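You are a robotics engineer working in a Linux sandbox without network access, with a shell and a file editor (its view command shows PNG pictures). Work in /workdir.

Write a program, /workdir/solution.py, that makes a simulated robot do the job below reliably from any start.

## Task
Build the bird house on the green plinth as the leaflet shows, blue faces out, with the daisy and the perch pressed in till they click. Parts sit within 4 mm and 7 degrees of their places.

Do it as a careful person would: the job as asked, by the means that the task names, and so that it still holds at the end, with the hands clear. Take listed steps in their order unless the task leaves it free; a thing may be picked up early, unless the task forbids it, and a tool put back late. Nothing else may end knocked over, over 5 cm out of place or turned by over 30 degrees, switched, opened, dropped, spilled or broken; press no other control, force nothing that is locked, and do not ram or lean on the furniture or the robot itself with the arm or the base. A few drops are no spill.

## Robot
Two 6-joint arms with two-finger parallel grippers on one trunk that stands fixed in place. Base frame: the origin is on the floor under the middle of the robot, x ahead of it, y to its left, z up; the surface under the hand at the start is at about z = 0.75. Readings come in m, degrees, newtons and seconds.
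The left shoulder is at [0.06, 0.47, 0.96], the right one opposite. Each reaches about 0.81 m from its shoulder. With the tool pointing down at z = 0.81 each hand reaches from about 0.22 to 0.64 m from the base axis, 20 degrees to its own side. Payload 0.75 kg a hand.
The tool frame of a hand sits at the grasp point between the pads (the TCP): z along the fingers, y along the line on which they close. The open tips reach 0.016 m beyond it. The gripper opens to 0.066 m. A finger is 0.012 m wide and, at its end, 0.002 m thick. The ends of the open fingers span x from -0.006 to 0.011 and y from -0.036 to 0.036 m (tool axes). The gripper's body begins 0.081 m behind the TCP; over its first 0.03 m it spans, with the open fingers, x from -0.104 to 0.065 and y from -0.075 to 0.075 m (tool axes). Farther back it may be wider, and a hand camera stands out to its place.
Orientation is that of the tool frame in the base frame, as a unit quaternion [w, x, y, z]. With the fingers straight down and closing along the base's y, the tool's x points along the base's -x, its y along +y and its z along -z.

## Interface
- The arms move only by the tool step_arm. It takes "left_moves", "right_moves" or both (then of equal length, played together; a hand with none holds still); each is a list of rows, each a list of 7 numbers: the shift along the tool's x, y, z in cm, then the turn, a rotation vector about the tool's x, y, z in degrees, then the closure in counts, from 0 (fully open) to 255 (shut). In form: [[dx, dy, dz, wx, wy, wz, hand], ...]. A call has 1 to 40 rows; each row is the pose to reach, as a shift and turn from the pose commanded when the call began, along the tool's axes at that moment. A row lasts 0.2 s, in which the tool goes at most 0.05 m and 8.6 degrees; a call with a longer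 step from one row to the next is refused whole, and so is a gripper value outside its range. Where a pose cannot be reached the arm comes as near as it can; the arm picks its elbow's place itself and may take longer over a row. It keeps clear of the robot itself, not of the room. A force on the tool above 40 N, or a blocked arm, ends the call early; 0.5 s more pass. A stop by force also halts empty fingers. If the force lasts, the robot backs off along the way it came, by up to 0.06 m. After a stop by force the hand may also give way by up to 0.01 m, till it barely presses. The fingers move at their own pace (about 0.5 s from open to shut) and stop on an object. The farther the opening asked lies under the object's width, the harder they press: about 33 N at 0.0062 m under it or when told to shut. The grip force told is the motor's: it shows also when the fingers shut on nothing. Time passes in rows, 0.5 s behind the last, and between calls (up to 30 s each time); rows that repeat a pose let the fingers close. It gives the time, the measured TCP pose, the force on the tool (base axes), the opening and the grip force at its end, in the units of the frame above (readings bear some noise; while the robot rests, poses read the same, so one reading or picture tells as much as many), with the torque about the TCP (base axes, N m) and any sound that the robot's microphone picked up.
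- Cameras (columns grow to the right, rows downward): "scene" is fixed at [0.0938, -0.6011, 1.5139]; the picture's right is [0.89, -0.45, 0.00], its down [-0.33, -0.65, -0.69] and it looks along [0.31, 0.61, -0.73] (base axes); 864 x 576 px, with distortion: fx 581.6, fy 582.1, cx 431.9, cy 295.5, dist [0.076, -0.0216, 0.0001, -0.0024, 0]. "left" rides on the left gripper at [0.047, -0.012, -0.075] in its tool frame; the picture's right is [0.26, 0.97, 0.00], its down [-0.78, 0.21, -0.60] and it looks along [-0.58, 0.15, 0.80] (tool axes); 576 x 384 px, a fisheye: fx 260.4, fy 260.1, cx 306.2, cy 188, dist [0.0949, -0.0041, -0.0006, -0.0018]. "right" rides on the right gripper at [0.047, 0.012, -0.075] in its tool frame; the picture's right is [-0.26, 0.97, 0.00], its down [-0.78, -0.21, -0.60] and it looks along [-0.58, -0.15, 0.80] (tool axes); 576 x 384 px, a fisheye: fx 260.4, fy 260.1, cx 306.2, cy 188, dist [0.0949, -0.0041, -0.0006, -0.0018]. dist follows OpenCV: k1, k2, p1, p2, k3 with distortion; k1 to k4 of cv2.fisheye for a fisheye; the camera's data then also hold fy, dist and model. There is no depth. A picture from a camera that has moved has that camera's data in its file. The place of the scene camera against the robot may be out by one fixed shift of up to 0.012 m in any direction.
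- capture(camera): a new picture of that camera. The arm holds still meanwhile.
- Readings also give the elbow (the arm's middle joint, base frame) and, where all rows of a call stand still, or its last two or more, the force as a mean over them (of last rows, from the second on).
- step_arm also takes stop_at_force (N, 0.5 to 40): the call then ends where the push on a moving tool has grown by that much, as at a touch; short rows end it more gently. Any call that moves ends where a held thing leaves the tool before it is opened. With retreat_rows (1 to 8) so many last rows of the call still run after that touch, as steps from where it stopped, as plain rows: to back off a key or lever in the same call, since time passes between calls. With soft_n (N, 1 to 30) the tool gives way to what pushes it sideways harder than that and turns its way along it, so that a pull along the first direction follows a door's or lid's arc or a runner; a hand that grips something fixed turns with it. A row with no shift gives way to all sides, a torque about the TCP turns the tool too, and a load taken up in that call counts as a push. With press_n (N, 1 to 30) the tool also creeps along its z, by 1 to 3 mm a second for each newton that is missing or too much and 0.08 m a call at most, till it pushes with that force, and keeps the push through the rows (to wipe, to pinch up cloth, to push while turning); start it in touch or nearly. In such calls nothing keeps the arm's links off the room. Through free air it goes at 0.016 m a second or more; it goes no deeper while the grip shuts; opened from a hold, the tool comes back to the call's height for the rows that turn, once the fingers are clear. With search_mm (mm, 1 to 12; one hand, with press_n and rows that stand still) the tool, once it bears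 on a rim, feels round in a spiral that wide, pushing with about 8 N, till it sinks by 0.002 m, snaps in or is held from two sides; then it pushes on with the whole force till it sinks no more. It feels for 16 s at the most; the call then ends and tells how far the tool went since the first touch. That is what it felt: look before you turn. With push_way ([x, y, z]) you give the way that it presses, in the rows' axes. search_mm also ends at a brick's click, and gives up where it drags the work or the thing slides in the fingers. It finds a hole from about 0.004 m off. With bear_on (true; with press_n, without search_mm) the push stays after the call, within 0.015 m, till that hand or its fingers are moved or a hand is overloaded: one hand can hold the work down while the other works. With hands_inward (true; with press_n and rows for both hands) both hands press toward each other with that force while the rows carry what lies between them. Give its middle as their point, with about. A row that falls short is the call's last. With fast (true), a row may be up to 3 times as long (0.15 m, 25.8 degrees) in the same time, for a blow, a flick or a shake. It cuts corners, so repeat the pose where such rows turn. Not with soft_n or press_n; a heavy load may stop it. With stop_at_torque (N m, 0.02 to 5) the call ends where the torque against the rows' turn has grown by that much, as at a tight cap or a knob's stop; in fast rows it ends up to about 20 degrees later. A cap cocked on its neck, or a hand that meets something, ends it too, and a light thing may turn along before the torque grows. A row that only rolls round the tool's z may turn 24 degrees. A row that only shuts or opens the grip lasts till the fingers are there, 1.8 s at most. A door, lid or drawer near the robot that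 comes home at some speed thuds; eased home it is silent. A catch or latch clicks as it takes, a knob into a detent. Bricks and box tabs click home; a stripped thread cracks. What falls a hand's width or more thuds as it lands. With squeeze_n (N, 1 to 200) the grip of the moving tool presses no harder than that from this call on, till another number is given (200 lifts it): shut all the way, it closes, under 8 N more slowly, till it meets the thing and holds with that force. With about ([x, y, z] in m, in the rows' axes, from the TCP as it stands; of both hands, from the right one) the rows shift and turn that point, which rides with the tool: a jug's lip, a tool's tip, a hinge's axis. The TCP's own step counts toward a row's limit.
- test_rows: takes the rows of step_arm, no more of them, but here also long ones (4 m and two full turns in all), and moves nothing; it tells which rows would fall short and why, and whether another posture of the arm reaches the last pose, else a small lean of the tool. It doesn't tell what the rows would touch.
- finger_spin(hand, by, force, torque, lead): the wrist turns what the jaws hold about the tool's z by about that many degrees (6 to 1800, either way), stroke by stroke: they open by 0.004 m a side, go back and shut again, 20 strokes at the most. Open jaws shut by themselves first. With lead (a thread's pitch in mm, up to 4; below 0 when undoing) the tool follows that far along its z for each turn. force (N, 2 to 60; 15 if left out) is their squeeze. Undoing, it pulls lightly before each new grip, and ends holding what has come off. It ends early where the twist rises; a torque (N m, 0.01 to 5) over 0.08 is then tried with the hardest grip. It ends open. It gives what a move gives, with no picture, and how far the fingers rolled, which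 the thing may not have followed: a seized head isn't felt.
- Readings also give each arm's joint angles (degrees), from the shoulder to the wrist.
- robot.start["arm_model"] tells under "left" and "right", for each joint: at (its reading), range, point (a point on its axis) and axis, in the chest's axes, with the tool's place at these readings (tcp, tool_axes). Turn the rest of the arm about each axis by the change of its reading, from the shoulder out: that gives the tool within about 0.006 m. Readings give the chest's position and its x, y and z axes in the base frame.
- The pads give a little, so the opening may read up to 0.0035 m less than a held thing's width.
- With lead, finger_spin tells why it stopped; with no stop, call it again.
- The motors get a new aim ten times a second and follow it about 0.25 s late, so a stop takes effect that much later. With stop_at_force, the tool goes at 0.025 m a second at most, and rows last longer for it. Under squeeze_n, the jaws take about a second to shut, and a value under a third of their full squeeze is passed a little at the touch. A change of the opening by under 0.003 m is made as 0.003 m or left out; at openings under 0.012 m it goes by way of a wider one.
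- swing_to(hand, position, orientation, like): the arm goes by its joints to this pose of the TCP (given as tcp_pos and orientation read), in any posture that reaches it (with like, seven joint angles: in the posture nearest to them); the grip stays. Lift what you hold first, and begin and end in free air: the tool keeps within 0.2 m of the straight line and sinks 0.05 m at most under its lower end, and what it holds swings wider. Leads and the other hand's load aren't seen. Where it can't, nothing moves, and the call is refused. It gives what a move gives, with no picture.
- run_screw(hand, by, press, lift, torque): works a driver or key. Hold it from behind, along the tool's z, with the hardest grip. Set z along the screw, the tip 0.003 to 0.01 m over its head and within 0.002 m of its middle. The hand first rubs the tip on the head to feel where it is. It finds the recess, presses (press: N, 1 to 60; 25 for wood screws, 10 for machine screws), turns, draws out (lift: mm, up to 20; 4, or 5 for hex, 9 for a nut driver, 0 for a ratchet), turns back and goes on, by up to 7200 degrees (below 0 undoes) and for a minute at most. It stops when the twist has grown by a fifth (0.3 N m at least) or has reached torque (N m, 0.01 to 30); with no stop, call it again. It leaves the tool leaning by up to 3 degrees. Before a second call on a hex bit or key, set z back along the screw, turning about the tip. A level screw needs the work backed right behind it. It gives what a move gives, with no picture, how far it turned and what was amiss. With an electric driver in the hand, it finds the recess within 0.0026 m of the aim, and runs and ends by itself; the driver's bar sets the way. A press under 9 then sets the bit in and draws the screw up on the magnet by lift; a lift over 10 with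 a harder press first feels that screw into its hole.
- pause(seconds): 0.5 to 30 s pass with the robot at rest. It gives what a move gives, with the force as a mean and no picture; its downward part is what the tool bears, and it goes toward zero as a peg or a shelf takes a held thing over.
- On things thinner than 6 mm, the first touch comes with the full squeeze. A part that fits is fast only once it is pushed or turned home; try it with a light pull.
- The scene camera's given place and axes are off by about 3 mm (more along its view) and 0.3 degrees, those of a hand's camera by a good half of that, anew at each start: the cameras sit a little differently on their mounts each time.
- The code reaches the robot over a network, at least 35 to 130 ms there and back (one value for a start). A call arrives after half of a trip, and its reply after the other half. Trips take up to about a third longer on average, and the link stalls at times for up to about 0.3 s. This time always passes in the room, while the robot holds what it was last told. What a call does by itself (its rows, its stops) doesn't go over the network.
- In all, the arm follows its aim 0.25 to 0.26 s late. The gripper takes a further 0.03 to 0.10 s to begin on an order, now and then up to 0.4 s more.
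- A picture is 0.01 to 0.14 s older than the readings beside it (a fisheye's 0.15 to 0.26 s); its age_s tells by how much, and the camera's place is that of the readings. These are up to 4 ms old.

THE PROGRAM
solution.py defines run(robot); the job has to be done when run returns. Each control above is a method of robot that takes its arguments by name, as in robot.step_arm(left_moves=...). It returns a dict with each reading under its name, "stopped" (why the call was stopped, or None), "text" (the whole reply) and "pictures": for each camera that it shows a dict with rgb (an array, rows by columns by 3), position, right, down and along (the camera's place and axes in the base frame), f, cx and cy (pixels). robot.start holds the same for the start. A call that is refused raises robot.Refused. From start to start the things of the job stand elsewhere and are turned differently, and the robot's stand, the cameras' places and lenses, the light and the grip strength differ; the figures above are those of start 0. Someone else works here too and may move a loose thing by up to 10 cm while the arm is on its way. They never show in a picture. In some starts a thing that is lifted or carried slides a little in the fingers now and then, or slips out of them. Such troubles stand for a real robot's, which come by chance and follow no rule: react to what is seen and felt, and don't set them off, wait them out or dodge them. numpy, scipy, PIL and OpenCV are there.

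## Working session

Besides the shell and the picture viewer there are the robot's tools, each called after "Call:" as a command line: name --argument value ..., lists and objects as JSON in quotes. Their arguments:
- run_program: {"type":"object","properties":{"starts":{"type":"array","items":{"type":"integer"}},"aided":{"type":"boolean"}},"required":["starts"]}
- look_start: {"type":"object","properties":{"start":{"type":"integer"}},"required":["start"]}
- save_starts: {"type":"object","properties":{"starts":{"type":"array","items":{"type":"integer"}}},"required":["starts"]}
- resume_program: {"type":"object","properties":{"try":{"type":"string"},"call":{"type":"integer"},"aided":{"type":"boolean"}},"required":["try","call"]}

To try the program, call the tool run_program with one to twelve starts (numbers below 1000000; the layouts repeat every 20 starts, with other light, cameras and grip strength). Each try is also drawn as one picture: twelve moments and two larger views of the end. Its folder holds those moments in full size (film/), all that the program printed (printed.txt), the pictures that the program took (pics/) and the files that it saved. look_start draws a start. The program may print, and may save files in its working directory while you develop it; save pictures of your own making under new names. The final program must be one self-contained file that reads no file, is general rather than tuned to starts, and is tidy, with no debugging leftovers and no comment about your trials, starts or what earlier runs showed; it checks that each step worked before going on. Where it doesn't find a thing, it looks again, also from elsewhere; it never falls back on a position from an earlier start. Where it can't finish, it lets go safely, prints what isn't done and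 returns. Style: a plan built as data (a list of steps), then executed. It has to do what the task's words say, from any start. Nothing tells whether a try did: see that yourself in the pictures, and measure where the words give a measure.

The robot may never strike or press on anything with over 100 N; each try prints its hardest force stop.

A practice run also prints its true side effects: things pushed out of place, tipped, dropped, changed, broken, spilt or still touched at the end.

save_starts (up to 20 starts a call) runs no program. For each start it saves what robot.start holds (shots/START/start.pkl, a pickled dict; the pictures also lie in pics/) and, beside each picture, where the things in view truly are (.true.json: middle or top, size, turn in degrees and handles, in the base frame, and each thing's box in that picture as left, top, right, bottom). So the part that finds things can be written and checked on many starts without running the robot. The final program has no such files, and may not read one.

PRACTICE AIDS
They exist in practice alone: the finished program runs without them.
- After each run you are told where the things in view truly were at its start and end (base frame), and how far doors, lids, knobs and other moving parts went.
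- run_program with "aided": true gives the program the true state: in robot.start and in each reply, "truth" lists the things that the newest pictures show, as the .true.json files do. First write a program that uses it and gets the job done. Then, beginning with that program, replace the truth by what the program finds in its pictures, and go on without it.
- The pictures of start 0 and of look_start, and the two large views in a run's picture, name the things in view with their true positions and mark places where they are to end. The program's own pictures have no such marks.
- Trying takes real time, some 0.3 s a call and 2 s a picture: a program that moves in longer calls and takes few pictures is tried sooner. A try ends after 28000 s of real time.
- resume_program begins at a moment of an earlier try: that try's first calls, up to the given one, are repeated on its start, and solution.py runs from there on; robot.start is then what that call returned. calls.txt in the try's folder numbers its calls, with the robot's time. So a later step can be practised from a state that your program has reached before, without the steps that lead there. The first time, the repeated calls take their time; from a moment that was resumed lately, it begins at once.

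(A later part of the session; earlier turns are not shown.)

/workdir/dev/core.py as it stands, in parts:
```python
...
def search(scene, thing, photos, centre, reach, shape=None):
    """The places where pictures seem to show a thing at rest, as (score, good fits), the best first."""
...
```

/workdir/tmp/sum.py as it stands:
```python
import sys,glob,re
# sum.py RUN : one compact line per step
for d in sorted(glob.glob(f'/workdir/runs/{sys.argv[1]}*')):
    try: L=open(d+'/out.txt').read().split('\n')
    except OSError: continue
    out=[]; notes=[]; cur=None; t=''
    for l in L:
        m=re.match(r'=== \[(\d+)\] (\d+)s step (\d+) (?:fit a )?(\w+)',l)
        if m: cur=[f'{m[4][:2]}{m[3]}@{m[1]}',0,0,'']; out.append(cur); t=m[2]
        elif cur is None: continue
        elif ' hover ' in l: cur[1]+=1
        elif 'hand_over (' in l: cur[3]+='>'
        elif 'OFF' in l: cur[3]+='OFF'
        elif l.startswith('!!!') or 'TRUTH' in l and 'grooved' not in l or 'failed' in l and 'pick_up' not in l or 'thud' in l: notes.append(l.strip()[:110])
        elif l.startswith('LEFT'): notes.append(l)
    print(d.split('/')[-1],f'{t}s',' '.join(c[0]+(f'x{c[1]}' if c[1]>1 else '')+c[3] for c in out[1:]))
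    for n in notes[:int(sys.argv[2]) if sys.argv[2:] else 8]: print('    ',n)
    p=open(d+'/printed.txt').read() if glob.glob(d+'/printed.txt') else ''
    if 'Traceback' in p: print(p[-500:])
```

Call:
run_program --starts '[53,54,55,56,58,59]' --aided true

```text
start 53: the program ran to its end; ended at 1519 s after 828 calls; force stops 0; side effects: none; picture: runs/046_start53/film.png
truly, at the start (base frame, m): bird house plinth middle [0.329, 0.1, 0.763], turned 174.0 degrees; grooved post middle [0.321, 0.373, 0.82], turned -84.0 degrees; grooved post middle [0.401, 0.382, 0.82], turned 6.0 degrees; grooved post middle [0.328, 0.308, 0.82], turned -84.0 degrees; grooved post middle [0.408, 0.317, 0.82], turned -174.0 degrees; side wall middle [0.276, 0.489, 0.81], turned -84.0 degrees; side wall middle [0.323, 0.494, 0.81], turned -84.0 degrees; drilled gable middle [0.375, 0.5, 0.841], turned -84.0 degrees; plain gable middle [0.42, 0.505, 0.841], turned -84.0 degrees; picket fence middle [0.361, -0.277, 0.792], turned -86.0 degrees; picket fence middle [0.414, -0.273, 0.792], turned -86.0 degrees; pitched roof middle [0.366, -0.116, 0.809], turned -86.0 degrees; daisy ring middle [0.305, -0.251, 0.767], turned -121.0 degrees; perch peg middle [0.374, -0.22, 0.767], turned 10.0 degrees; parts board middle [0.35, -0.177, 0.761], turned -86.0 degrees; leaflet middle [0.584, -0.134, 0.883], turned -88.0 degrees
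truly, at the end (base frame, m): bird house plinth middle [0.345, 0.124, 0.763], turned -13.0 degrees; grooved post middle [0.386, 0.078, 0.813], turned 77.0 degrees; grooved post middle [0.409, 0.176, 0.813], turned 167.0 degrees; grooved post middle [0.288, 0.102, 0.813], turned -13.0 degrees; grooved post middle [0.311, 0.199, 0.813], turned -103.0 degrees; drilled gable middle [0.337, 0.09, 0.854], turned -13.0 degrees; plain gable middle [0.36, 0.188, 0.854], turned 167.0 degrees; picket fence middle [0.275, 0.068, 0.785], turned -14.0 degrees; picket fence middle [0.384, 0.042, 0.785], turned -13.0 degrees; pitched roof middle [0.349, 0.139, 0.908], turned -13.0 degrees; daisy ring middle [0.335, 0.083, 0.847], turned 167.0 degrees; perch peg middle [0.332, 0.068, 0.802], turned 167.0 degrees; parts board middle [0.356, 0.417, 0.765], turned -84.0 degrees; thirty second key middle [0.507, -0.459, 0.849], slid to -0.0 (shut 0.0, open 0.002); sixty second key middle [0.507, -0.489, 0.849], slid to -0.0 (shut 0.0, open 0.002); gel swatch tile middle [0.34, -0.49, 0.751], turned -90.0 degrees
truly, parts that move: thirty second key slides from 0 (shut) to 2 (open) mm: -0 at the start, -0 to -0 on the way, -0 at the end; sixty second key slides from 0 (shut) to 2 (open) mm: -0 at the start, -0 to -0 on the way, -0 at the end
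left []

start 54: the program ran to its end; ended at 1725 s after 946 calls; force stops 0; side effects: none; picture: runs/046_start54/film.png
truly, at the start (base frame, m): bird house plinth middle [0.392, -0.037, 0.763], turned -94.0 degrees; grooved post middle [0.299, 0.205, 0.82], turned -84.0 degrees; grooved post middle [0.379, 0.213, 0.82], turned 6.0 degrees; grooved post middle [0.305, 0.141, 0.82], turned -84.0 degrees; grooved post middle [0.385, 0.148, 0.82], turned -174.0 degrees; side wall middle [0.255, 0.322, 0.81], turned -84.0 degrees; side wall middle [0.303, 0.326, 0.81], turned -84.0 degrees; drilled gable middle [0.355, 0.331, 0.841], turned -84.0 degrees; plain gable middle [0.4, 0.336, 0.841], turned -84.0 degrees; picket fence middle [0.371, -0.423, 0.792], turned -90.0 degrees; picket fence middle [0.424, -0.422, 0.792], turned -90.0 degrees; pitched roof middle [0.385, -0.263, 0.809], turned -90.0 degrees; daisy ring middle [0.268, -0.323, 0.767], turned -4.0 degrees; perch peg middle [0.282, -0.417, 0.767], turned 83.0 degrees; parts board middle [0.335, 0.249, 0.765], turned -84.0 degrees; parts board middle [0.365, -0.323, 0.761], turned -90.0 degrees
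truly, at the end (base frame, m): bird house plinth middle [0.391, -0.014, 0.763], turned -27.0 degrees; grooved post middle [0.465, 0.021, 0.813], turned 153.0 degrees; grooved post middle [0.42, -0.068, 0.813], turned 63.0 degrees; grooved post middle [0.376, 0.067, 0.813], turned -117.0 degrees; grooved post middle [0.331, -0.022, 0.813], turned -26.0 degrees; drilled gable middle [0.376, -0.046, 0.854], turned -27.0 degrees; plain gable middle [0.422, 0.044, 0.854], turned 153.0 degrees; picket fence middle [0.408, -0.103, 0.785], turned 153.0 degrees; picket fence middle [0.309, -0.051, 0.785], turned -27.0 degrees; pitched roof middle [0.399, -0.001, 0.909], turned -27.0 degrees; daisy ring middle [0.373, -0.052, 0.847], turned 153.0 degrees; perch peg middle [0.366, -0.065, 0.802], turned 153.0 degrees; gel swatch tile middle [0.34, -0.55, 0.751], turned -90.0 degrees; thirty second key middle [0.507, -0.609, 0.849], slid to -0.0 (shut 0.0, open 0.002); parts board middle [0.365, -0.323, 0.761], turned -90.0 degrees; sixty second key middle [0.507, -0.639, 0.849], slid to -0.0 (shut 0.0, open 0.002)
truly, parts that move: thirty second key slides from 0 (shut) to 2 (open) mm: -0 at the start, -0 to -0 on the way, -0 at the end; sixty second key slides from 0 (shut) to 2 (open) mm: -0 at the start, -0 to -0 on the way, -0 at the end
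fit a perch to the drilled gable: the drilled gable is not where it was
left []

start 55: the program ran to its end; ended at 1526 s after 828 calls; force stops 0; side effects: none; picture: runs/046_start55/film.png
truly, at the start (base frame, m): bird house plinth middle [0.395, 0.05, 0.763], turned -90.0 degrees; grooved post middle [0.328, 0.289, 0.82], turned -76.0 degrees; grooved post middle [0.405, 0.308, 0.82], turned 14.0 degrees; grooved post middle [0.343, 0.226, 0.82], turned -76.0 degrees; grooved post middle [0.421, 0.245, 0.82], turned -166.0 degrees; side wall middle [0.268, 0.398, 0.81], turned -76.0 degrees; side wall middle [0.314, 0.409, 0.81], turned -76.0 degrees; drilled gable middle [0.365, 0.422, 0.841], turned -76.0 degrees; plain gable middle [0.409, 0.433, 0.841], turned -76.0 degrees; picket fence middle [0.363, -0.321, 0.792], turned -85.0 degrees; picket fence middle [0.416, -0.316, 0.792], turned -85.0 degrees; pitched roof middle [0.364, -0.16, 0.809], turned -85.0 degrees; daisy ring middle [0.286, -0.28, 0.767], turned -85.0 degrees; perch peg middle [0.294, -0.347, 0.79], turned -85.0 degrees; parts board middle [0.349, -0.222, 0.761], turned -85.0 degrees; leaflet middle [0.595, -0.19, 0.883], turned -90.0 degrees
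truly, at the end (base frame, m): bird house plinth middle [0.415, 0.093, 0.768], turned -46.0 degrees; grooved post middle [0.426, 0.029, 0.816], turned 44.0 degrees; grooved post middle [0.355, 0.104, 0.82], turned -46.0 degrees; grooved post middle [0.499, 0.097, 0.819], turned 134.0 degrees; grooved post middle [0.427, 0.174, 0.822], turned -136.0 degrees; side wall middle [0.39, 0.138, 0.83], turned -135.0 degrees; side wall middle [0.462, 0.062, 0.827], turned 43.0 degrees; drilled gable middle [0.364, 0.423, 0.841], turned -76.0 degrees; plain gable middle [0.46, 0.138, 0.863], turned 132.0 degrees; picket fence middle [0.363, -0.321, 0.792], turned -85.0 degrees; picket fence middle [0.416, -0.316, 0.792], turned -85.0 degrees; pitched roof middle [0.364, -0.16, 0.809], turned -85.0 degrees; daisy ring middle [0.286, -0.28, 0.767], turned -85.0 degrees; perch peg middle [0.294, -0.347, 0.79], turned -85.0 degrees; parts board middle [0.356, 0.338, 0.765], turned -76.0 degrees; wide three-petal cone middle [0.732, 0.146, 0.768], its own corners [[0.697, 0.18, 0.766], [0.705, 0.107, 0.759], [0.723, 0.107, 0.78], [0.758, 0.152, 0.753]], 49% lying open
truly, parts that move: thirty second key slides from 0 (shut) to 2 (open) mm: -0 at the start, -0 to -0 on the way, -0 at the end
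fit a plain gable to the plinth: the plain gable does not go in
fit a post to the plinth: no hand can get at the post
fit a post to the plinth: no hand can get at the post
fit a post to the plinth: no hand can get at the post
fit a post to the plinth: no hand can get at the post

start 56: the program ran to its end; ended at 2130 s after 1188 calls; force stops 0; side effects: none; picture: runs/046_start56/film.png
truly, at the start (base frame, m): bird house plinth middle [0.372, -0.053, 0.763], turned 9.0 degrees; grooved post middle [0.292, 0.2, 0.82], turned -90.0 degrees; grooved post middle [0.372, 0.201, 0.82], turned 0.0 degrees; grooved post middle [0.293, 0.135, 0.82], turned -90.0 degrees; grooved post middle [0.373, 0.136, 0.82], turned -180.0 degrees; side wall middle [0.259, 0.32, 0.81], turned -90.0 degrees; side wall middle [0.307, 0.32, 0.81], turned -90.0 degrees; drilled gable middle [0.359, 0.32, 0.841], turned -90.0 degrees; plain gable middle [0.404, 0.321, 0.841], turned -90.0 degrees; picket fence middle [0.346, -0.433, 0.792], turned -90.0 degrees; picket fence middle [0.399, -0.433, 0.792], turned -90.0 degrees; pitched roof middle [0.36, -0.273, 0.809], turned -90.0 degrees; daisy ring middle [0.272, -0.386, 0.767], turned -90.0 degrees; perch peg middle [0.316, -0.439, 0.767], turned 82.0 degrees; leaflet middle [0.6, -0.28, 0.883], turned -91.0 degrees; parts board middle [0.34, -0.333, 0.761], turned -90.0 degrees
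truly, at the end (base frame, m): bird house plinth middle [0.392, -0.034, 0.763], turned -20.0 degrees; grooved post middle [0.333, -0.049, 0.813], turned -20.0 degrees; grooved post middle [0.427, -0.084, 0.813], turned 70.0 degrees; grooved post middle [0.462, 0.01, 0.813], turned 159.0 degrees; grooved post middle [0.368, 0.045, 0.813], turned -110.0 degrees; side wall middle [0.351, -0.001, 0.823], turned -110.0 degrees; drilled gable middle [0.381, -0.067, 0.854], turned -21.0 degrees; plain gable middle [0.416, 0.028, 0.854], turned 159.0 degrees; picket fence middle [0.42, -0.119, 0.785], turned 160.0 degrees; picket fence middle [0.315, -0.08, 0.785], turned -21.0 degrees; pitched roof middle [0.399, -0.019, 0.908], turned -20.0 degrees; daisy ring middle [0.379, -0.073, 0.847], turned -21.0 degrees; perch peg middle [0.373, -0.088, 0.802], turned -20.0 degrees; gel swatch tile middle [0.34, -0.55, 0.751], turned -90.0 degrees; parts board middle [0.34, -0.333, 0.761], turned -90.0 degrees; gel swatch tile middle [0.34, -0.64, 0.751], turned -90.0 degrees
truly, parts that move: thirty second key slides from 0 (shut) to 2 (open) mm: -0 at the start, -0 to -0 on the way, -0 at the end; sixty second key slides from 0 (shut) to 2 (open) mm: -0 at the start, -0 to -0 on the way, -0 at the end
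fit a post to the plinth: no hand can get at the post
fit a post to the plinth: no hand can get at the post
left []

start 58: the program ran to its end; ended at 1541 s after 847 calls; force stops 0; side effects: none; picture: runs/046_start58/film.png
truly, at the start (base frame, m): bird house plinth middle [0.348, -0.109, 0.763], turned 88.0 degrees; grooved post middle [0.395, 0.134, 0.82], turned -76.0 degrees; grooved post middle [0.473, 0.153, 0.82], turned 14.0 degrees; grooved post middle [0.411, 0.071, 0.82], turned -76.0 degrees; grooved post middle [0.488, 0.09, 0.82], turned -166.0 degrees; side wall middle [0.335, 0.243, 0.81], turned -76.0 degrees; side wall middle [0.382, 0.255, 0.81], turned -76.0 degrees; drilled gable middle [0.432, 0.267, 0.841], turned -76.0 degrees; plain gable middle [0.476, 0.278, 0.841], turned -76.0 degrees; picket fence middle [0.402, -0.486, 0.792], turned -92.0 degrees; picket fence middle [0.455, -0.488, 0.792], turned -92.0 degrees; pitched roof middle [0.422, -0.327, 0.809], turned -92.0 degrees; daisy ring middle [0.331, -0.436, 0.767], turned -92.0 degrees; perch peg middle [0.331, -0.504, 0.79], turned -92.0 degrees; parts board middle [0.4, -0.386, 0.761], turned -92.0 degrees; leaflet middle [0.632, -0.336, 0.883], turned -91.0 degrees
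truly, at the end (base frame, m): bird house plinth middle [0.351, -0.106, 0.763], turned -20.0 degrees; grooved post middle [0.326, -0.028, 0.813], turned -110.0 degrees; grooved post middle [0.386, -0.156, 0.813], turned 70.0 degrees; grooved post middle [0.292, -0.122, 0.813], turned -19.0 degrees; grooved post middle [0.42, -0.062, 0.813], turned 160.0 degrees; side wall middle [0.309, -0.073, 0.823], turned -110.0 degrees; drilled gable middle [0.338, -0.139, 0.854], turned -20.0 degrees; plain gable middle [0.373, -0.044, 0.854], turned 160.0 degrees; picket fence middle [0.379, -0.192, 0.785], turned -20.0 degrees; picket fence middle [0.274, -0.153, 0.785], turned 160.0 degrees; pitched roof middle [0.356, -0.09, 0.908], turned -20.0 degrees; daisy ring middle [0.336, -0.145, 0.847], turned 159.0 degrees; perch peg middle [0.331, -0.159, 0.801], turned -23.0 degrees; parts board middle [0.398, -0.39, 0.761], turned -91.0 degrees; gel swatch tile middle [0.39, -0.6, 0.751], turned -90.0 degrees; art brush middle [0.29, -0.69, 0.755], turned -90.0 degrees
truly, parts that move: thirty second key slides from 0 (shut) to 2 (open) mm: -0 at the start, -0 to -0 on the way, -0 at the end; sixty second key slides from 0 (shut) to 2 (open) mm: -0 at the start, -0 to -0 on the way, -0 at the end
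left []

start 59: the program ran to its end; ended at 1959 s after 990 calls; force stops 0; side effects: none; picture: runs/046_start59/film.png
truly, at the start (base frame, m): bird house plinth middle [0.367, 0.108, 0.763], turned -94.0 degrees; grooved post middle [0.325, 0.364, 0.82], turned -77.0 degrees; grooved post middle [0.403, 0.382, 0.82], turned 13.0 degrees; grooved post middle [0.34, 0.301, 0.82], turned -77.0 degrees; grooved post middle [0.418, 0.319, 0.82], turned -167.0 degrees; side wall middle [0.266, 0.474, 0.81], turned -77.0 degrees; side wall middle [0.313, 0.484, 0.81], turned -77.0 degrees; drilled gable middle [0.364, 0.496, 0.841], turned -77.0 degrees; plain gable middle [0.408, 0.506, 0.841], turned -77.0 degrees; picket fence middle [0.359, -0.261, 0.792], turned -90.0 degrees; picket fence middle [0.412, -0.261, 0.792], turned -90.0 degrees; pitched roof middle [0.374, -0.101, 0.809], turned -90.0 degrees; daisy ring middle [0.286, -0.213, 0.767], turned -90.0 degrees; perch peg middle [0.268, -0.293, 0.767], turned 24.0 degrees; parts board middle [0.354, -0.161, 0.761], turned -90.0 degrees; leaflet middle [0.607, -0.136, 0.883], turned -89.0 degrees
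truly, at the end (base frame, m): bird house plinth middle [0.394, 0.125, 0.763], turned -2.0 degrees; grooved post middle [0.443, 0.088, 0.813], turned 88.0 degrees; grooved post middle [0.446, 0.188, 0.813], turned 178.0 degrees; grooved post middle [0.343, 0.092, 0.813], turned -2.0 degrees; grooved post middle [0.347, 0.192, 0.813], turned -92.0 degrees; side wall middle [0.344, 0.143, 0.823], turned -92.0 degrees; drilled gable middle [0.393, 0.09, 0.854], turned -2.0 degrees; plain gable middle [0.397, 0.191, 0.854], turned 178.0 degrees; picket fence middle [0.335, 0.057, 0.785], turned -2.0 degrees; picket fence middle [0.447, 0.052, 0.785], turned 178.0 degrees; pitched roof middle [0.395, 0.141, 0.908], turned 178.0 degrees; daisy ring middle [0.393, 0.083, 0.847], turned -2.0 degrees; perch peg middle [0.392, 0.067, 0.801], turned -166.0 degrees; thirty second key middle [0.507, -0.459, 0.849], slid to -0.0 (shut 0.0, open 0.002); sixty second key middle [0.507, -0.489, 0.849], slid to -0.0 (shut 0.0, open 0.002); parts board middle [0.355, 0.412, 0.765], turned -77.0 degrees
truly, parts that move: thirty second key slides from 0 (shut) to 2 (open) mm: -0 at the start, -0 to -0 on the way, -0 at the end; sixty second key slides from 0 (shut) to 2 (open) mm: -0 at the start, -0 to -0 on the way, -0 at the end
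find the parts: the perch is nowhere to be seen
left []
```

```bash
cd /workdir; python3 tmp/sum.py 046; cat tmp/f.sh; cat dev/dbg.py
```

```text
046_start53 1829s tu1@87 po2@142 po3@185 po4@229 po5@277 wa6@323 wa7@374 pl8@422 dr9@469 pe10@520x2 da11@600x2 fe12@679 fe13@730 ro14@782
     LEFT []
046_start54 2182s tu1@86 po2@126 po3@169 po4@214 po5@264 wa6@310 wa7@357 pl8@416 dr9@465 pe10@517x4 pe10@635x2>> da11@730x2 fe12@801 fe13@848 ro14@899
     !!! [623] 1472s the drilled gable is not where it was
     LEFT []
046_start55 2019s tu1@84 po2@119 po3@165 po4@207 po5@248 wa6@291 wa7@337> pl8@409x9 pl8@634x4>>OFF po2@780 po2@791 po2@800 po2@810 po3@819 po3@828
     [490] TRUTH bird house plinth [428.  79. 797.] -52.0 7
     [490] TRUTH side wall [401. 125. 859.] -140.0 92
     [490] TRUTH side wall [466.  43. 859.] 37.0 92
     !!! [634] 1537s the plain gable does not go in
     !!! [791] 1953s no hand can get at the post
     !!! [800] 1969s no hand can get at the post
     !!! [810] 1985s no hand can get at the post
     !!! [828] 2019s no hand can get at the post
046_start56 2483s tu1@90 po2@123 po3@167 po4@217 po5@259x2 wa6@323 wa7@372OFF wa7@429 pl8@465 dr9@519OFF dr9@583OFF po4@634 po4@645 po4@654 dr9@664OFF dr9@712 po5@761 dr9@772OFF po5@816 dr9@828 po4@865 po5@876 wa7@885 pe10@895x2 da11@965x2 fe12@1043 fe13@1091 ro14@1140
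     !!! [645] 1400s no hand can get at the post
     !!! [654] 1415s no hand can get at the post
     LEFT []
046_start58 1887s tu1@85 po2@126 po3@169 po4@211 po5@259> wa6@331 wa7@380> pl8@447 dr9@498 pe10@551x2 da11@627x2 fe12@700 fe13@750 ro14@800
     LEFT []
046_start59 2259s fi0@136 tu1@273 po2@315 po3@357 po4@402 po5@445 wa6@489 wa7@539 pl8@590 dr9@642 pe10@693x2 da11@771x2 fe12@845 fe13@894 ro14@944
     [98] TRUTH pitched roof [325. -98. 809.] -92.0 0
     !!! [136] 454s the perch is nowhere to be seen
     LEFT []
f () 
{ 
    python3 - "$@" <<'P'
import sys,re
f,a,b,k=sys.argv[1:5]; n=0
for l in open(f'/workdir/runs/{f}/out.txt'):
    m=re.search(r'\[(\d+)\]',l); n=int(m[1]) if m else n
    if int(a)<=n<=int(b) and 'TRUTH' not in l:
        if ' pic' in l: w=l.split(); l=' '.join([w[1]]+[x for x in w[3:] if re.match(k,x)]); print('   ',l,end=''); continue
        print(re.sub(r' +',' ',l.rstrip())[:150])
P

}
import pickle, numpy as np, cv2
from core import *
np.set_printoptions(precision=2,suppress=True,linewidth=200)
def load(run):
    f=open(run+'/log.pkl','rb'); L=[]
    while True:
        try: L.append(pickle.load(f))
        except (EOFError,pickle.UnpicklingError): return L
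class Fake:
    def __init__(s,start): s.start=start
def wire(im,view,shape,M,col,sc):
    for pl in shape.solids:
        V=[]
        from itertools import combinations
        n=len(pl)
        if n>16: continue
        for c in combinations(range(n),3):
            A=pl[list(c),:3]
            if abs(np.linalg.det(A))>1e-4:
                p=np.linalg.solve(A,-pl[list(c),3])
                if (pl[:,:3]@p+pl[:,3]).max()<1e-6: V.append((p,set(np.nonzero(abs(pl[:,:3]@p+pl[:,3])<1e-6)[0])))
        for (p,a),(q,b) in combinations(V,2):
            if len(a&b)>=2:
                P=carry(M,np.linspace(p,q,30))
                if P[:,2].min()>-0.02: cv2.polylines(im,[np.int32(((view.project(P)+.5)*sc-.5)*8)],False,col,1,cv2.LINE_AA,3)
def overlay(scene,view,arm,sc=2,things=None,hands=False):
    im=cv2.resize(np.uint8(view.rgb[...,::-1]),None,fx=sc,fy=sc,interpolation=cv2.INTER_CUBIC)
    eye=inverse(arm.camera.pose())
    for t in things or scene.things:
        if not t.known: continue
        M=eye@t.pose(); P,_=view.outline(t.shape,M,scene.screens(arm,t),gap=3)
        for u in view.project(carry(M,P)): cv2.circle(im,tuple(np.int32(((u+.5)*sc-.5)*8).tolist()),5,(0,0,255),-1,cv2.LINE_AA,3)
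    if hands:
        for a in scene.arms:
            for sh,T in (a.pieces()[1:3] if a is arm else a.pieces()): wire(im,view,sh,eye@T,(0,255,0),sc)
    return im
def P(x,y,z,yaw): return shift([x,y,z])@turn(Z,yaw*DEG)
def setup0(scene):
    flat=spread([1,1,.05],[.02,.02,.5])
    def add(k,par,T,s): t=scene.add(k); t.put(par,T,s); return t
    pl=add('plinth',None,P(.429,.044,.75,-77),flat); bl=add('left board',None,P(.423,.336,.75,-84),flat); br=add('right board',None,P(.432,-.233,.75,-90),flat)
    for (x,y),yaw in zip(POST_RACK,(0,90,0,-90)): add('post',bl,bl.pose()@P(x*MM,y*MM,.013,yaw),spread(.3,.7))
    for (x,y),k in zip(PANEL_RACK,('wall','wall','drilled gable','plain gable')): add(k,bl,bl.pose()@P(x*MM,y*MM,.013,0),spread(.5,[2.5,.2,.5]))
    for x,y in FENCE_RACK: add('fence',br,br.pose()@P(x*MM,y*MM,.013,0),spread(.5,[2.5,.2,.5]))
    add('roof',br,P(.452,-.173,.759,-90),flat); add('daisy',br,P(.364,-.285,.759,-90),flat*[1,1,1,1,1,20])
    add('perch',br,P(.351,-.373,.767,79+180)@turn(X,90*DEG)@shift([0,0,-.0245]),spread(1,[1,1,0.1]))
def replay(L,scene,cb):
    for i,(n,kw,r) in enumerate(L):
        if 'left_tcp_pos' in r and i:
            for a in scene.arms: a.note(r)
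        for a in scene.arms:
            if a.name in r['pictures']: cb(i,a,View(r['pictures'][a.name],a.cast),r['pictures'][a.name])
class Log:
    def __init__(s,robot): s.robot=robot; s.start=robot.start; s.Refused=robot.Refused; s.hook=lambda r:0; s.f=open('log.pkl','wb'); pickle.dump(('start',{},robot.start),s.f); s.n=0
    def __getattr__(s,n):
        def f(**kw):
            r=getattr(s.robot,n)(**kw); s.n+=1; pickle.dump((n,kw,{**r,'pictures':{}}),s.f); s.f.flush(); s.hook(r)
            for line in r['text'].split('\n'):
                if any(w in line for w in('sound','click','thud','stopped','heard','out of reach')): say(f'[{s.n}] >>>',line)
            return r
        return f
import core, time, traceback
OUT=[None]
def say(*a):
    if OUT[0] is None: OUT[0]=open('out.txt','w')
    print(*a,file=OUT[0],flush=True)
def report(sc):
    for t in sc.things:
        if t.known:
            T=t.pose(); say(f'  {t.kind:14s}',(t.middle()*1e3).round(1),f'yaw {heading(T)/DEG:.1f} z-axis',T[:3,2].round(2))
def trace(robot):
    o=Scene.observe
    def observe(s,arms,doubtful=()):
        P_=o(s,arms,doubtful)
        for p in P_: say(f'[{robot.n}] {p.arm.name[0]} pic',' '.join(f"{t.kind.replace(' ','')[:6]}:{m.edges}/{m.edge_share:.2f}{'' if m.good else f'!{m.colour_share:.1f}'}" for t,m in p.matches.items() if m and m.edges>14))
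        return P_
    Scene.observe=observe
    se=core.search
    def search(sc,t,*a,**k):
        t0=time.time(); r=se(sc,t,*a,**k); say(f'[{robot.n}] search {t.kind} {time.time()-t0:.0f}s',[(round(float(s),1),len(f),(carry(f[0],t.shape.middle[None])[0]*1e3).round().tolist()) for s,f in r[:3]]); return r
    core.search=search
def save(sc,name):
    robot=sc.robot; sc.robot=None
    pickle.dump(sc,open(name,'wb')); sc.robot=robot
def resume(robot,name):
    robot=Log(robot); trace(robot); sc=pickle.load(open(name,'rb')); sc.robot=robot
    for t in sc.things: t.shape=SHAPES[t.kind]
    sc.clicks=getattr(sc,'clicks',0)
    for a in sc.arms:
        a.adrift=getattr(a,'adrift',False); a.force=np.array(a.reply[a.name+'_ft_force'])
        if a.grip and not hasattr(a.grip,'standoff'): g=a.grip; a.grip=Grip(g.pose,g.width,g.opening,.045,0.)
    import re; robot.n=int(re.findall(r'state(\d+)',name)[0]); return sc
def rel(T):
    t=twist(T); return f'{(t[:3]*1e3).round(2)}mm {(t[3:]/DEG).round(2)}deg'
def snap(sc,arm,name,things=None):
    p,=sc.observe([arm]); cv2.imwrite(f'{name}.png',overlay(sc,p.view,arm,things=things)); return p
GAB=at(0,-35,26)
SEATS=[('post',at(-50,65,6,-90)),('post',at(50,65,6,180)),('post',at(-50,-35,6,0)),('post',at(50,-35,6,90)),
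('wall',at(-50,15,26,-90)),('wall',at(50,15,26,90)),('plain gable',at(0,65,26,180)),('drilled gable',GAB),
('perch',GAB@at(0,2,25)@UPRIGHT),('daisy',GAB@at(0,2,70)@UPRIGHT),('fence',at(-56,-71,6)),('fence',at(56,-71,6)),('roof',at(0,15,108.5))]
def where(e):
    M=inverse(e.target(0))@e.part.pose(); p=(carry(M,e.corner[None])[0]-e.corner)*1e3; p[2]-=e.fit.depth
    return f'{p.round(1)}{(twist(M)[3:]/DEG).round(1)}'.replace('  ',' ').replace('[ ','[')
def trace_fit(robot,detail=False):
    def wrap(name):
        o=getattr(Entry,name)
        def f(s,*a,**k):
            r=o(s,*a,**k); LAST[0]=s; say(f'[{robot.n}]   {name}',s.sides[:2] if name=='hover' else '',where(s)); return r
        setattr(Entry,name,f)
    for n in ('hover','enter','push_home')+(('press',) if detail else ()): wrap(n)
    pr=Arm.press
    def press(s,poses,force,point):
        pr(s,poses,force,point)
        if length(force)>2.9 and not point.any():
            R=LAST[0].target(0)[:3,:3]; o=s.scene.other(s)
            say(f'[{robot.n}]    F {length(force):.0f}',where(LAST[0]),(s.reply[s.name+'_ft_force']@R).round(0),(o.reply[o.name+'_ft_force']@R).round(0),(o.hand.pose()[:3,3]@R*1e3).round(1))
    Arm.press=press
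    st=core.steadying
    def steadying(sc,e):
        g,h=st(sc,e); say('  steady',g.kind,desc(h)); return g,h
    core.steadying=steadying
    m=core.measure
    def measure(sc,arm,seat,part):
        pl=sc.all('plinth')[0]; b=part.local.copy(); p0=pl.pose(); m(sc,arm,seat,part)
        d=twist(shift(-PAD)@part.local@inverse(b)@shift(PAD))
        say(f'[{robot.n}]   seen',where(LAST[0]) if LAST[0] and LAST[0].part is part else '',f'slip {(d[:3]*1e3).round(1)}{(d[3:]/DEG).round(1)} plinth {(twist(inverse(p0)@pl.pose())[[0,1,5]]*[1e3,1e3,57.3]).round(1)}',rel(inverse(GAB)@seat.base.local) if seat.base is not pl else '')
    core.measure=measure
LAST=[None]
def desc(h):
    g=h.pose; p=(g@np.r_[PAD,1])[:3]*1e3
    return f'{np.degrees(np.arccos(np.clip(-g[2,2],-1,1))):.0f}deg@{p.round()}w{h.width*1e3:.0f}'


def instrument(robot,sc,done):
    """full-run logging: steps, ways, troubles, truth moves, friction data, saved states"""
    trace_fit(robot); T0=time.time()
    def stamp(): return f'[{robot.n}] {time.time()-T0:.0f}s'
    sc.cpu=time.process_time()
    def keep(): sc.done=[PLAN.index(s) for s in done]; save(sc,f'state{robot.n}.pkl')
    for C in (Chore,Mount):
        def do(s,scene,o=C.do):
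            keep(); i=PLAN.index(s); say(f'=== {stamp()} step {i} {s.name} cpu {time.process_time():.0f}')
            if i>=STOP[0] or len(FAILS)>=MAXFAIL[0]: raise SystemExit
            try: o(s,scene)
            except Exception as e: say(f'!!! {stamp()}',e if isinstance(e,Trouble) else traceback.format_exc()); FAILS.append(i); raise
            if i==0: report(scene)
            if i>1:
                p=s.occupant(scene,.05,1); w,a=s.seat(scene).error(p) if p else (9,9); say(f'  final {w*1e3:.1f}mm {a/DEG:.1f}deg', '' if s.holds(scene) else 'OFF')
        C.do=do
    def wrap(name,after=None,before=None):
        o=getattr(core,name)
        def f(*a,**k):
            t=time.time()
            if before: say(f'  {stamp()} {name}',before(*a))
            try: r=o(*a,**k)
            except Trouble as e: say(f'  {stamp()} {name} failed:',e); raise
            if after: say(f'  {stamp()} {name} ({time.time()-t:.0f}s)',after(r,*a))
            return r
        setattr(core,name,f)
    way=lambda w,*a: f'{w.cost:.1f} '+(f'{w.arm.name} {desc(w.grip)} > {w.next_grip and desc(w.next_grip)}' if w.arm else '')
    wrap('way_from_table',way); wrap('way_from_hand',way)
    wrap('best_stand',lambda T,*a:f'{T[:2,3].round(3)} {heading(T)/DEG:.0f}')
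    wrap('stroke',lambda r,*a:f'{r[0].name} {desc(r[1])} {r[2][0][:2,3].round(3)} {heading(r[2][0])/DEG:.0f} -> {r[2][-1][:2,3].round(3)} {heading(r[2][-1])/DEG:.0f}')
    wrap('pick_up',lambda r,sc,w:rel(w.grip.pose@w.part.local)+f' w{w.arm.opening*1e3:.1f}')
    wrap('hand_over',lambda r,sc,w:rel(w.next_grip.pose@w.part.local)+f' w{sc.other(w.arm).opening*1e3:.1f}')
    wrap('hunt',lambda r,sc,t,*a:(t.middle()*1e3).round(),lambda sc,t,c,*a:f'{t.kind} {(c*1e3).round()}')
    wrap('is_there',lambda r,sc,t:f'{t.kind} {r}'); wrap('find_in_hand',lambda r,sc,a:rel(a.grip.pose@a.load.local))
    rc=core.recover
    def recover(scene,e):
        keep(); say(f'  {stamp()} recover')
        try: rc(scene,e)
        except Exception as e2:
            say(f'!!! {stamp()} recovering',e2 if isinstance(e2,Trouble) else traceback.format_exc()); FAILS.extend([-1,-1])
            if len(FAILS)>=MAXFAIL[0]: raise SystemExit
            raise
    core.recover=recover
    fo=Arm.follow; F=open('follow.pkl','wb')
    def follow(s,joints,push=0.0,relax=True):
        q0=s.linkage.read.copy(); tr=s.trim.copy(); left=fo(s,joints,push,relax)
        if relax: pickle.dump((robot.n,s.name,q0,s.to_readings(joints),left,tr,s.linkage.weight(s.linkage.read),s.load and s.load.kind,getattr(s,'aims',None)),F); F.flush()
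        return left
    Arm.follow=follow
    se=Arm.send
    def send(s,aims,**k): s.aims=np.array(aims); se(s,aims,**k)
    Arm.send=send
    last={}
    def truth(r):
        for t in r.get('truth') or []:
            if 'centre' not in t: continue
            c=np.array(t['centre']); L=last.setdefault(t['name'],[])
            if not any(length(c-p)<.006 for p in L):
                kinds=[k for k in SHAPES if k.split()[-1] in t['name']]
                mine=[th for th in sc.things if th.kind in kinds and th.known]
                if mine and not any(a.load in mine for a in sc.arms) and not any(length(th.middle()-c)<.022 for th in mine): say(f'  [{robot.n}] TRUTH',t['name'],(c*1e3).round(),t.get('yaw'),t.get('tilt'))
                L.append(c); del L[:-8]
    robot.hook=truth
STOP=[99]; FAILS=[]; MAXFAIL=[5]
def whole(robot,state=None,stop=99):
    STOP[0]=stop
    if state: sc=resume(robot,state); robot=sc.robot; done={PLAN[i] for i in sc.done}
    else: robot=Log(robot); trace(robot); sc=Scene(robot); done=set()
    instrument(robot,sc,done)
    try: execute(sc,done)
    except SystemExit: return
    stand_back(sc)
    left=[PLAN.index(s) for s in PLAN if s not in done or not s.holds(sc)]; say('LEFT',left); print('left',left)
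    for s in PLAN[2:]:
        p=s.occupant(sc,.05,1)
        if p: w,a=s.seat(sc).error(p); say(f'  {s.kind} {w*1e3:.1f}mm {a/DEG:.1f}deg')
```

```bash
cd /workdir; . tmp/f.sh; f 046_start55 337 560 'plain|post|plinth' | grep -v '^    [lr] ' | head -90
```

```text
 final 0.8mm 0.5deg
=== [337] 749s step 7 fit a wall to the plinth cpu 112
 [337] 750s way_from_table (0s) 6.6 left 50deg@[28. 0. 60.]w6 > 30deg@[-0. 0. 80.]w6
 [373] 821s way_from_hand (0s) 1.7 right 30deg@[-1. 0. 80.]w6 > None
[384] hover [ 1 -1] [-0.6 1.9 2.8][12. 0.2 0.2]
[390] enter [0.2 -4.1 -22.6][-0.2 0.5 -0.3]
[400] push_home [-0.8 0.1 -94.8][-0.1 0.2 -0.1]
 final 0.5mm 0.4deg
=== [409] 901s step 8 fit a plain gable to the plinth cpu 120
 [409] 902s way_from_table (0s) 1.2 left 30deg@[ 0. 0. 132.]w6 > None
[437] hover [1 1] [-0.1 -2.1 2.8][-12.1 2.9 -0.2]
[443] enter [0.8 5.4 -22.8][0.4 -0.2 0.1]
[449] hover [-1 1] [1.2 -2.7 3.6][-12.1 -3.1 0. ]
[455] enter [-1.2 6.8 -17.5][0.5 -0. -0.4]
[461] hover [ 1 -1] [-0.5 2.3 3.1][12. 3.1 -0.1]
[467] enter [3.4 -5.5 -17.9][-0.3 -0.5 -0.1]
[482] push_home [-3.8 -3.4 -87.8][-0.3 0.7 0.3]
[493] hover [-1 -1] [1. 1.9 3.6][11.8 -3.2 0.2]
[499] enter [-1. -4.8 -19.9][0. 0.1 0.4]
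[508] hover [1 1] [-1.1 -3.1 3.7][-12.1 3. -0.1]
[514] enter [0.3 5.4 -22.2][0.5 -0.4 -0.4]
[528] push_home [-3.3 4.2 -88.5][0.1 0.4 -0.2]
[538] hover [ 1 -1] [-1.7 1.8 4.4][12.1 3. 0.2]
[544] enter [3.1 -6.1 -17.2][-0.3 -0.6 0.3]
[558] hover [-1 1] [1.8 -0.2 2.6][-11.9 -3. -0.2]
```

```bash
cd /workdir; . tmp/f.sh; f 046_start56 259 895 'zzz' | grep -v '^    [lr]' | grep -v 'way_from' | cut -c1-130 | head -130
```

```text
 final 0.2mm 0.0deg
=== [259] 574s step 5 fit a post to the plinth cpu 99
[283] hover [1 1] [-3.9 -5. 6.5][-8.3 8.1 0. ]
[291] enter [-1.5 -4. 8.7][-1. 0.7 0.2]
[300] hover [-1 1] [2.1 -3.6 4.4][-8.3 -7.9 -0.3]
[308] enter [-2.8 3.1 -4.6][0.2 -0.2 -0.5]
[314] push_home [-0.2 -0.2 -18.3][0. -0.1 -0.1]
 final 0.3mm 0.1deg
=== [323] 711s step 6 fit a wall to the plinth cpu 108
[347] hover [ 1 -1] [-1.1 2.4 3.9][12. 0.1 0.2]
[353] enter [1.5 -2.8 -19.3][-0.2 0.2 -0.5]
[363] push_home [-2.7 0.1 -94.3][-0.2 0.5 0.2]
 final 0.6mm 0.4deg
=== [372] 814s step 7 fit a wall to the plinth cpu 115
[394] hover [1 1] [0.5 -3. 4.4][-12.3 -0.2 0. ]
[400] enter [-1.9 1.8 -16.9][0.2 -0. -0.4]
[413] push_home [-0.3 -0.2 -89.3][-0.1 0.1 -0.2]
[420] push_home [-1.6 -1.4 -88. ][-0.4 -0.1 -0.1]
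 final 3.5mm 0.5deg OFF
=== [429] 944s step 7 fit a wall to the plinth cpu 123
[456] push_home [0.1 1. -94. ][0.3 -0.3 0.1]
 final 0.5mm 0.8deg
=== [465] 1009s step 8 fit a plain gable to the plinth cpu 129
[488] hover [ 1 -1] [-1.3 1.9 4.7][11.8 2.9 0. ]
[496] enter [1.5 -3. -21.2][-0.5 -0.5 0.2]
[510] push_home [-1.2 -0.3 -94.1][-0.3 0.3 -0.1]
 final 0.8mm 0.4deg
=== [519] 1124s step 9 fit a drilled gable to the plinth cpu 135
[546] hover [1 1] [-0.7 -2.7 4.4][-11.9 2.9 -0.2]
[552] enter [3.7 6. -15.7][0.5 -0.1 0.4]
[566] push_home [0.1 1.6 -81.3][0. -0. 0.3]
[574] push_home [1.6 1.3 -84.1][0.5 -0.5 -0.2]
 final 11.6mm 0.9deg OFF
=== [583] 1276s step 9 fit a drilled gable to the plinth cpu 145
[618] push_home [-3.7 1. -91.2][0.4 0.1 -0.3]
[625] push_home [-3.2 2.4 -92. ][0.5 -0.1 -0.2]
 final 4.9mm 1.8deg OFF
=== [634] 1384s step 4 fit a post to the plinth cpu 154
!!! [645] 1400s no hand can get at the post
 [645] 1400s recover
=== [645] 1400s step 4 fit a post to the plinth cpu 156
!!! [654] 1415s no hand can get at the post
 [654] 1415s recover
=== [654] 1415s step 4 fit a post to the plinth cpu 158
 final 3.1mm 3.5deg
=== [664] 1431s step 9 fit a drilled gable to the plinth cpu 160
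[696] push_home [-4.5 1.2 -91.7][0.4 0.3 -0.5]
[703] push_home [-2.3 1.7 -92. ][0.2 -0.2 -0.3]
 final 4.3mm 2.2deg OFF
=== [712] 1527s step 9 fit a drilled gable to the plinth cpu 168
[745] push_home [-3.7 1.9 -92.1][0.5 0.3 -0.6]
[752] push_home [-1.4 3.2 -92.5][0.7 -0.2 -0.6]
 final 3.0mm 1.9deg
=== [761] 1631s step 5 fit a post to the plinth cpu 177
 final 3.2mm 3.5deg
=== [772] 1651s step 9 fit a drilled gable to the plinth cpu 180
[800] push_home [-3.2 0.7 -92.2][0.4 0.3 -0.7]
[807] push_home [-1.3 1.6 -92.3][0.3 -0.1 -0.7]
 final 3.4mm 2.0deg OFF
=== [816] 1735s step 5 fit a post to the plinth cpu 187
 final 3.1mm 3.5deg
=== [828] 1752s step 9 fit a drilled gable to the plinth cpu 189
[856] push_home [-1.9 -0.6 -94.7][0.1 0.3 -0.3]
 final 1.5mm 0.1deg
=== [865] 1819s step 4 fit a post to the plinth cpu 194
 final 0.3mm 0.6deg
=== [876] 1835s step 5 fit a post to the plinth cpu 195
 final 0.2mm 0.2deg
=== [885] 1848s step 7 fit a wall to the plinth cpu 197
 final 2.3mm 2.6deg
=== [895] 1865s step 10 fit a perch to the drilled gable cpu 199
```

```bash
cd /workdir; cat > tmp/g.sh <<'E'
g () { python3 - "$@" <<'P'
import sys,re
f,a,b=sys.argv[1:4]; n=0
for l in open(f'/workdir/runs/{f}/out.txt'):
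    m=re.search(r'\[(\d+)\]',l); n=int(m[1]) if m else n
    if int(a)<=n<=int(b) and ' pic' not in l and 'way_from' not in l: print(re.sub(r' +',' ',l.rstrip()).replace('[ ','[')[:140])
P
}
E
. tmp/g.sh; g 046_start55 420 535; echo; g 046_start56 390 640
```

```text
[432] seen slip [0.6 -0.1 -0.5][0.2 0.9 -0.5] plinth [-0.5 -0.3 -0.1]
[437] hover [1 1] [-0.1 -2.1 2.8][-12.1 2.9 -0.2]
[443] enter [0.8 5.4 -22.8][0.4 -0.2 0.1]
[447] seen [0.2 6.3 -22.9][0.8 -0.2 0.1] slip [-0.2 0. 0.3][0.2 0.2 -0.3] plinth [0.1 -0.1 -0. ]
[449] hover [-1 1] [1.2 -2.7 3.6][-12.1 -3.1 0. ]
[455] enter [-1.2 6.8 -17.5][0.5 -0. -0.4]
[459] seen [-1.3 6.4 -17.2][0.2 0.1 -0.4] slip [0. 0. -0.1][-0.2 -0.1 0.3] plinth [0.1 0.1 0. ]
[461] hover [1 -1] [-0.5 2.3 3.1][12. 3.1 -0.1]
[467] enter [3.4 -5.5 -17.9][-0.3 -0.5 -0.1]
[471] seen [3.3 -3.9 -18.4][0.1 -0.1 0.4] slip [0.3 -0. -0.3][0.2 -0.5 -0.4] plinth [0.1 -0.1 -0.2]
[482] push_home [-3.8 -3.4 -87.8][-0.3 0.7 0.3]
[485] seen [6.3 -5.6 -83.9][-1. -4.6 -0.6] slip [-1.1 -0.1 0.5][-0.2 5.4 0.4] plinth [-0. -0.5 0.6]
[489] seen [8.5 -5.9 -83. ][-1.2 -5.8 -0.5] slip [-0.1 -0. 0.2][-0.1 1.3 0.1] plinth [-0.1 0.6 -0.2]
 [490] TRUTH bird house plinth [428. 79. 797.] -52.0 7
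 [490] TRUTH grooved post [365. 94. 843.] -52.0 7
 [490] TRUTH grooved post [506. 74. 856.] 129.0 8
 [490] TRUTH grooved post [443. 159. 856.] -142.0 5
 [490] TRUTH side wall [401. 125. 859.] -140.0 92
 [490] TRUTH side wall [466. 43. 859.] 37.0 92
[493] hover [-1 -1] [1. 1.9 3.6][11.8 -3.2 0.2]
[499] enter [-1. -4.8 -19.9][0. 0.1 0.4]
[503] seen [-8. 5.8 -22.2][0.2 -2.6 -1.6] slip [0.1 -0. 0. ][0.5 2.8 -0.2] plinth [-10.7 7.1 1.9]
[508] hover [1 1] [-1.1 -3.1 3.7][-12.1 3. -0.1]
[514] enter [0.3 5.4 -22.2][0.5 -0.4 -0.4]
[518] seen [-1.7 4.3 -23.5][0.1 0.1 0. ] slip [1.3 -0.1 -1. ][-0.6 -0.4 -0.1] plinth [-1.2 -0.1 -0.1]
[528] push_home [-3.3 4.2 -88.5][0.1 0.4 -0.2]
[531] seen [1.8 5.5 -86.1][0.5 -3.6 -1.4] slip [-1.1 -0.2 0.8][0.8 4.2 0.1] plinth [-1.8 0.7 0.3]

[392] seen slip [-0.1 -0. -0.1][0. 0.2 0. ] plinth [0.2 0.1 -0.1]
[394] hover [1 1] [0.5 -3. 4.4][-12.3 -0.2 0. ]
[400] enter [-1.9 1.8 -16.9][0.2 -0. -0.4]
[404] seen [-1.7 2.1 -17.5][0.2 -0.4 -0.7] slip [0. 0. 0.][0.1 -0.4 0.2] plinth [-0. -0.1 -0. ]
[413] push_home [-0.3 -0.2 -89.3][-0.1 0.1 -0.2]
[416] seen [-0.5 -0.5 -89.2][-0.1 -0.1 -0.4] slip [0.1 -0. -0.2][0. -0.2 0.1] plinth [-0.1 -0. 0.1]
[420] push_home [-1.6 -1.4 -88. ][-0.4 -0.1 -0.1]
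[423] seen [-1.7 -1.3 -85.8][-0.3 1.4 0.1] slip [-0.5 -0.1 -2. ][0. 1.5 -0.3] plinth [0.1 -0.1 -0. ]
[429] seen [-0.7 -0.6 -91.4][0.3 0.3 0.2] slip [0.4 -0.9 0.6][-0.3 0.3 0.2] plinth [-0.1 0.1 -0. ]
 final 3.5mm 0.5deg OFF
=== [429] 944s step 7 fit a wall to the plinth cpu 123
 [439] 963s is_there (19s) wall True
[454] seen [0.5 -0.5 -93.9][-0.9 -0.3 0.6] slip [0.3 0.1 2.1][-0.1 0.3 0. ] plinth [0.1 -0.1 -0. ]
[456] push_home [0.1 1. -94. ][0.3 -0.3 0.1]
[459] seen [1.1 0.9 -93.3][0. -0.5 0.1] slip [-0.8 0.1 -0.4][0.2 -0.2 -0.1] plinth [0. -0.4 -0. ]
[465] seen [0.4 0.7 -94.8][-0. -0.7 0.4] slip [-0.3 0.4 -0.5][0.7 -0. 0.4] plinth [0.1 0.2 0.1]
 final 0.5mm 0.8deg
=== [465] 1009s step 8 fit a plain gable to the plinth cpu 129
[486] seen slip [-0.1 0.1 0.3][0.1 -0. 0. ] plinth [-0.2 0.3 0. ]
[488] hover [1 -1] [-1.3 1.9 4.7][11.8 2.9 0. ]
[496] enter [1.5 -3. -21.2][-0.5 -0.5 0.2]
[500] seen [1.5 -3.1 -20.3][-0.4 -0.6 0.3] slip [0.1 -0.1 -0.2][-0.1 -0. -0.1] plinth [0. 0.2 0. ]
[510] push_home [-1.2 -0.3 -94.1][-0.3 0.3 -0.1]
[513] seen [-0.3 -1. -94. ][-0.3 -0.1 -0.4] slip [-0. 0. 0.1][0.1 -0.4 0.1] plinth [-0. -0. 0.1]
[519] seen [-0. -0.7 -94.2][-0. -0.2 -0.3] slip [-0.4 0.5 0.6][0. 0.2 -0.3] plinth [0. 0.1 -0.1]
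 final 0.8mm 0.4deg
=== [519] 1124s step 9 fit a drilled gable to the plinth cpu 135
[543] seen slip [-0.1 0.1 0.2][-0.1 -0. -0.2] plinth [0.1 -0.7 -0.1]
[546] hover [1 1] [-0.7 -2.7 4.4][-11.9 2.9 -0.2]
[552] enter [3.7 6. -15.7][0.5 -0.1 0.4]
[556] seen [4.2 3.8 -14.7][-0.1 -0.1 0.2] slip [0.1 -0. -0.2][-0.5 -0.1 -0.2] plinth [-0.1 0.3 -0. ]
[566] push_home [0.1 1.6 -81.3][0. -0. 0.3]
[569] seen [2.7 1. -79.8][0. -1. -0.1] slip [0.1 -0.1 -0.2][-0.1 0.9 0.2] plinth [-0.5 0.3 0.1]
[574] push_home [1.6 1.3 -84.1][0.5 -0.5 -0.2]
[577] seen [2.8 1.1 -83.6][0.6 -1. -0.2] slip [0.2 -0. -0.3][0.1 0.5 0. ] plinth [-0.1 0. 0. ]
[583] seen [2.1 1.3 -84. ][0.3 -0.7 -0.5] slip [2.6 1. 6.7][0.3 -0.7 -0.5] plinth [0.1 0. 0. ]
 final 11.6mm 0.9deg OFF
=== [583] 1276s step 9 fit a drilled gable to the plinth cpu 145
 [594] 1295s is_there (18s) drilled gable True
[608] seen [2.3 1.2 -83.5][0.6 -0.9 -0.4] slip [-0.1 0.3 -0. ][0. -0.1 0.1] plinth [0. 0.1 0. ]
[618] push_home [-3.7 1. -91.2][0.4 0.1 -0.3]
[621] seen [2.4 0.6 -86.5][0.5 -3.3 -0.5] slip [-0.1 -0. -0.6][0. 3.4 0.2] plinth [0.2 0.2 0. ]
[625] push_home [-3.2 2.4 -92. ][0.5 -0.1 -0.2]
[628] seen [2.3 1.4 -93.1][-0.1 -3.2 -0.5] slip [-0.3 -0. -0.2][-0.5 3. 0.1] plinth [0. -0.1 0. ]
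[634] seen [0.3 1.6 -91.7][-0.1 -1.5 -0.9] slip [1.5 0.8 3.4][-0.1 -1.5 -0.9] plinth [0. 0.1 0. ]
 final 4.9mm 1.8deg OFF
=== [634] 1384s step 4 fit a post to the plinth cpu 154
```

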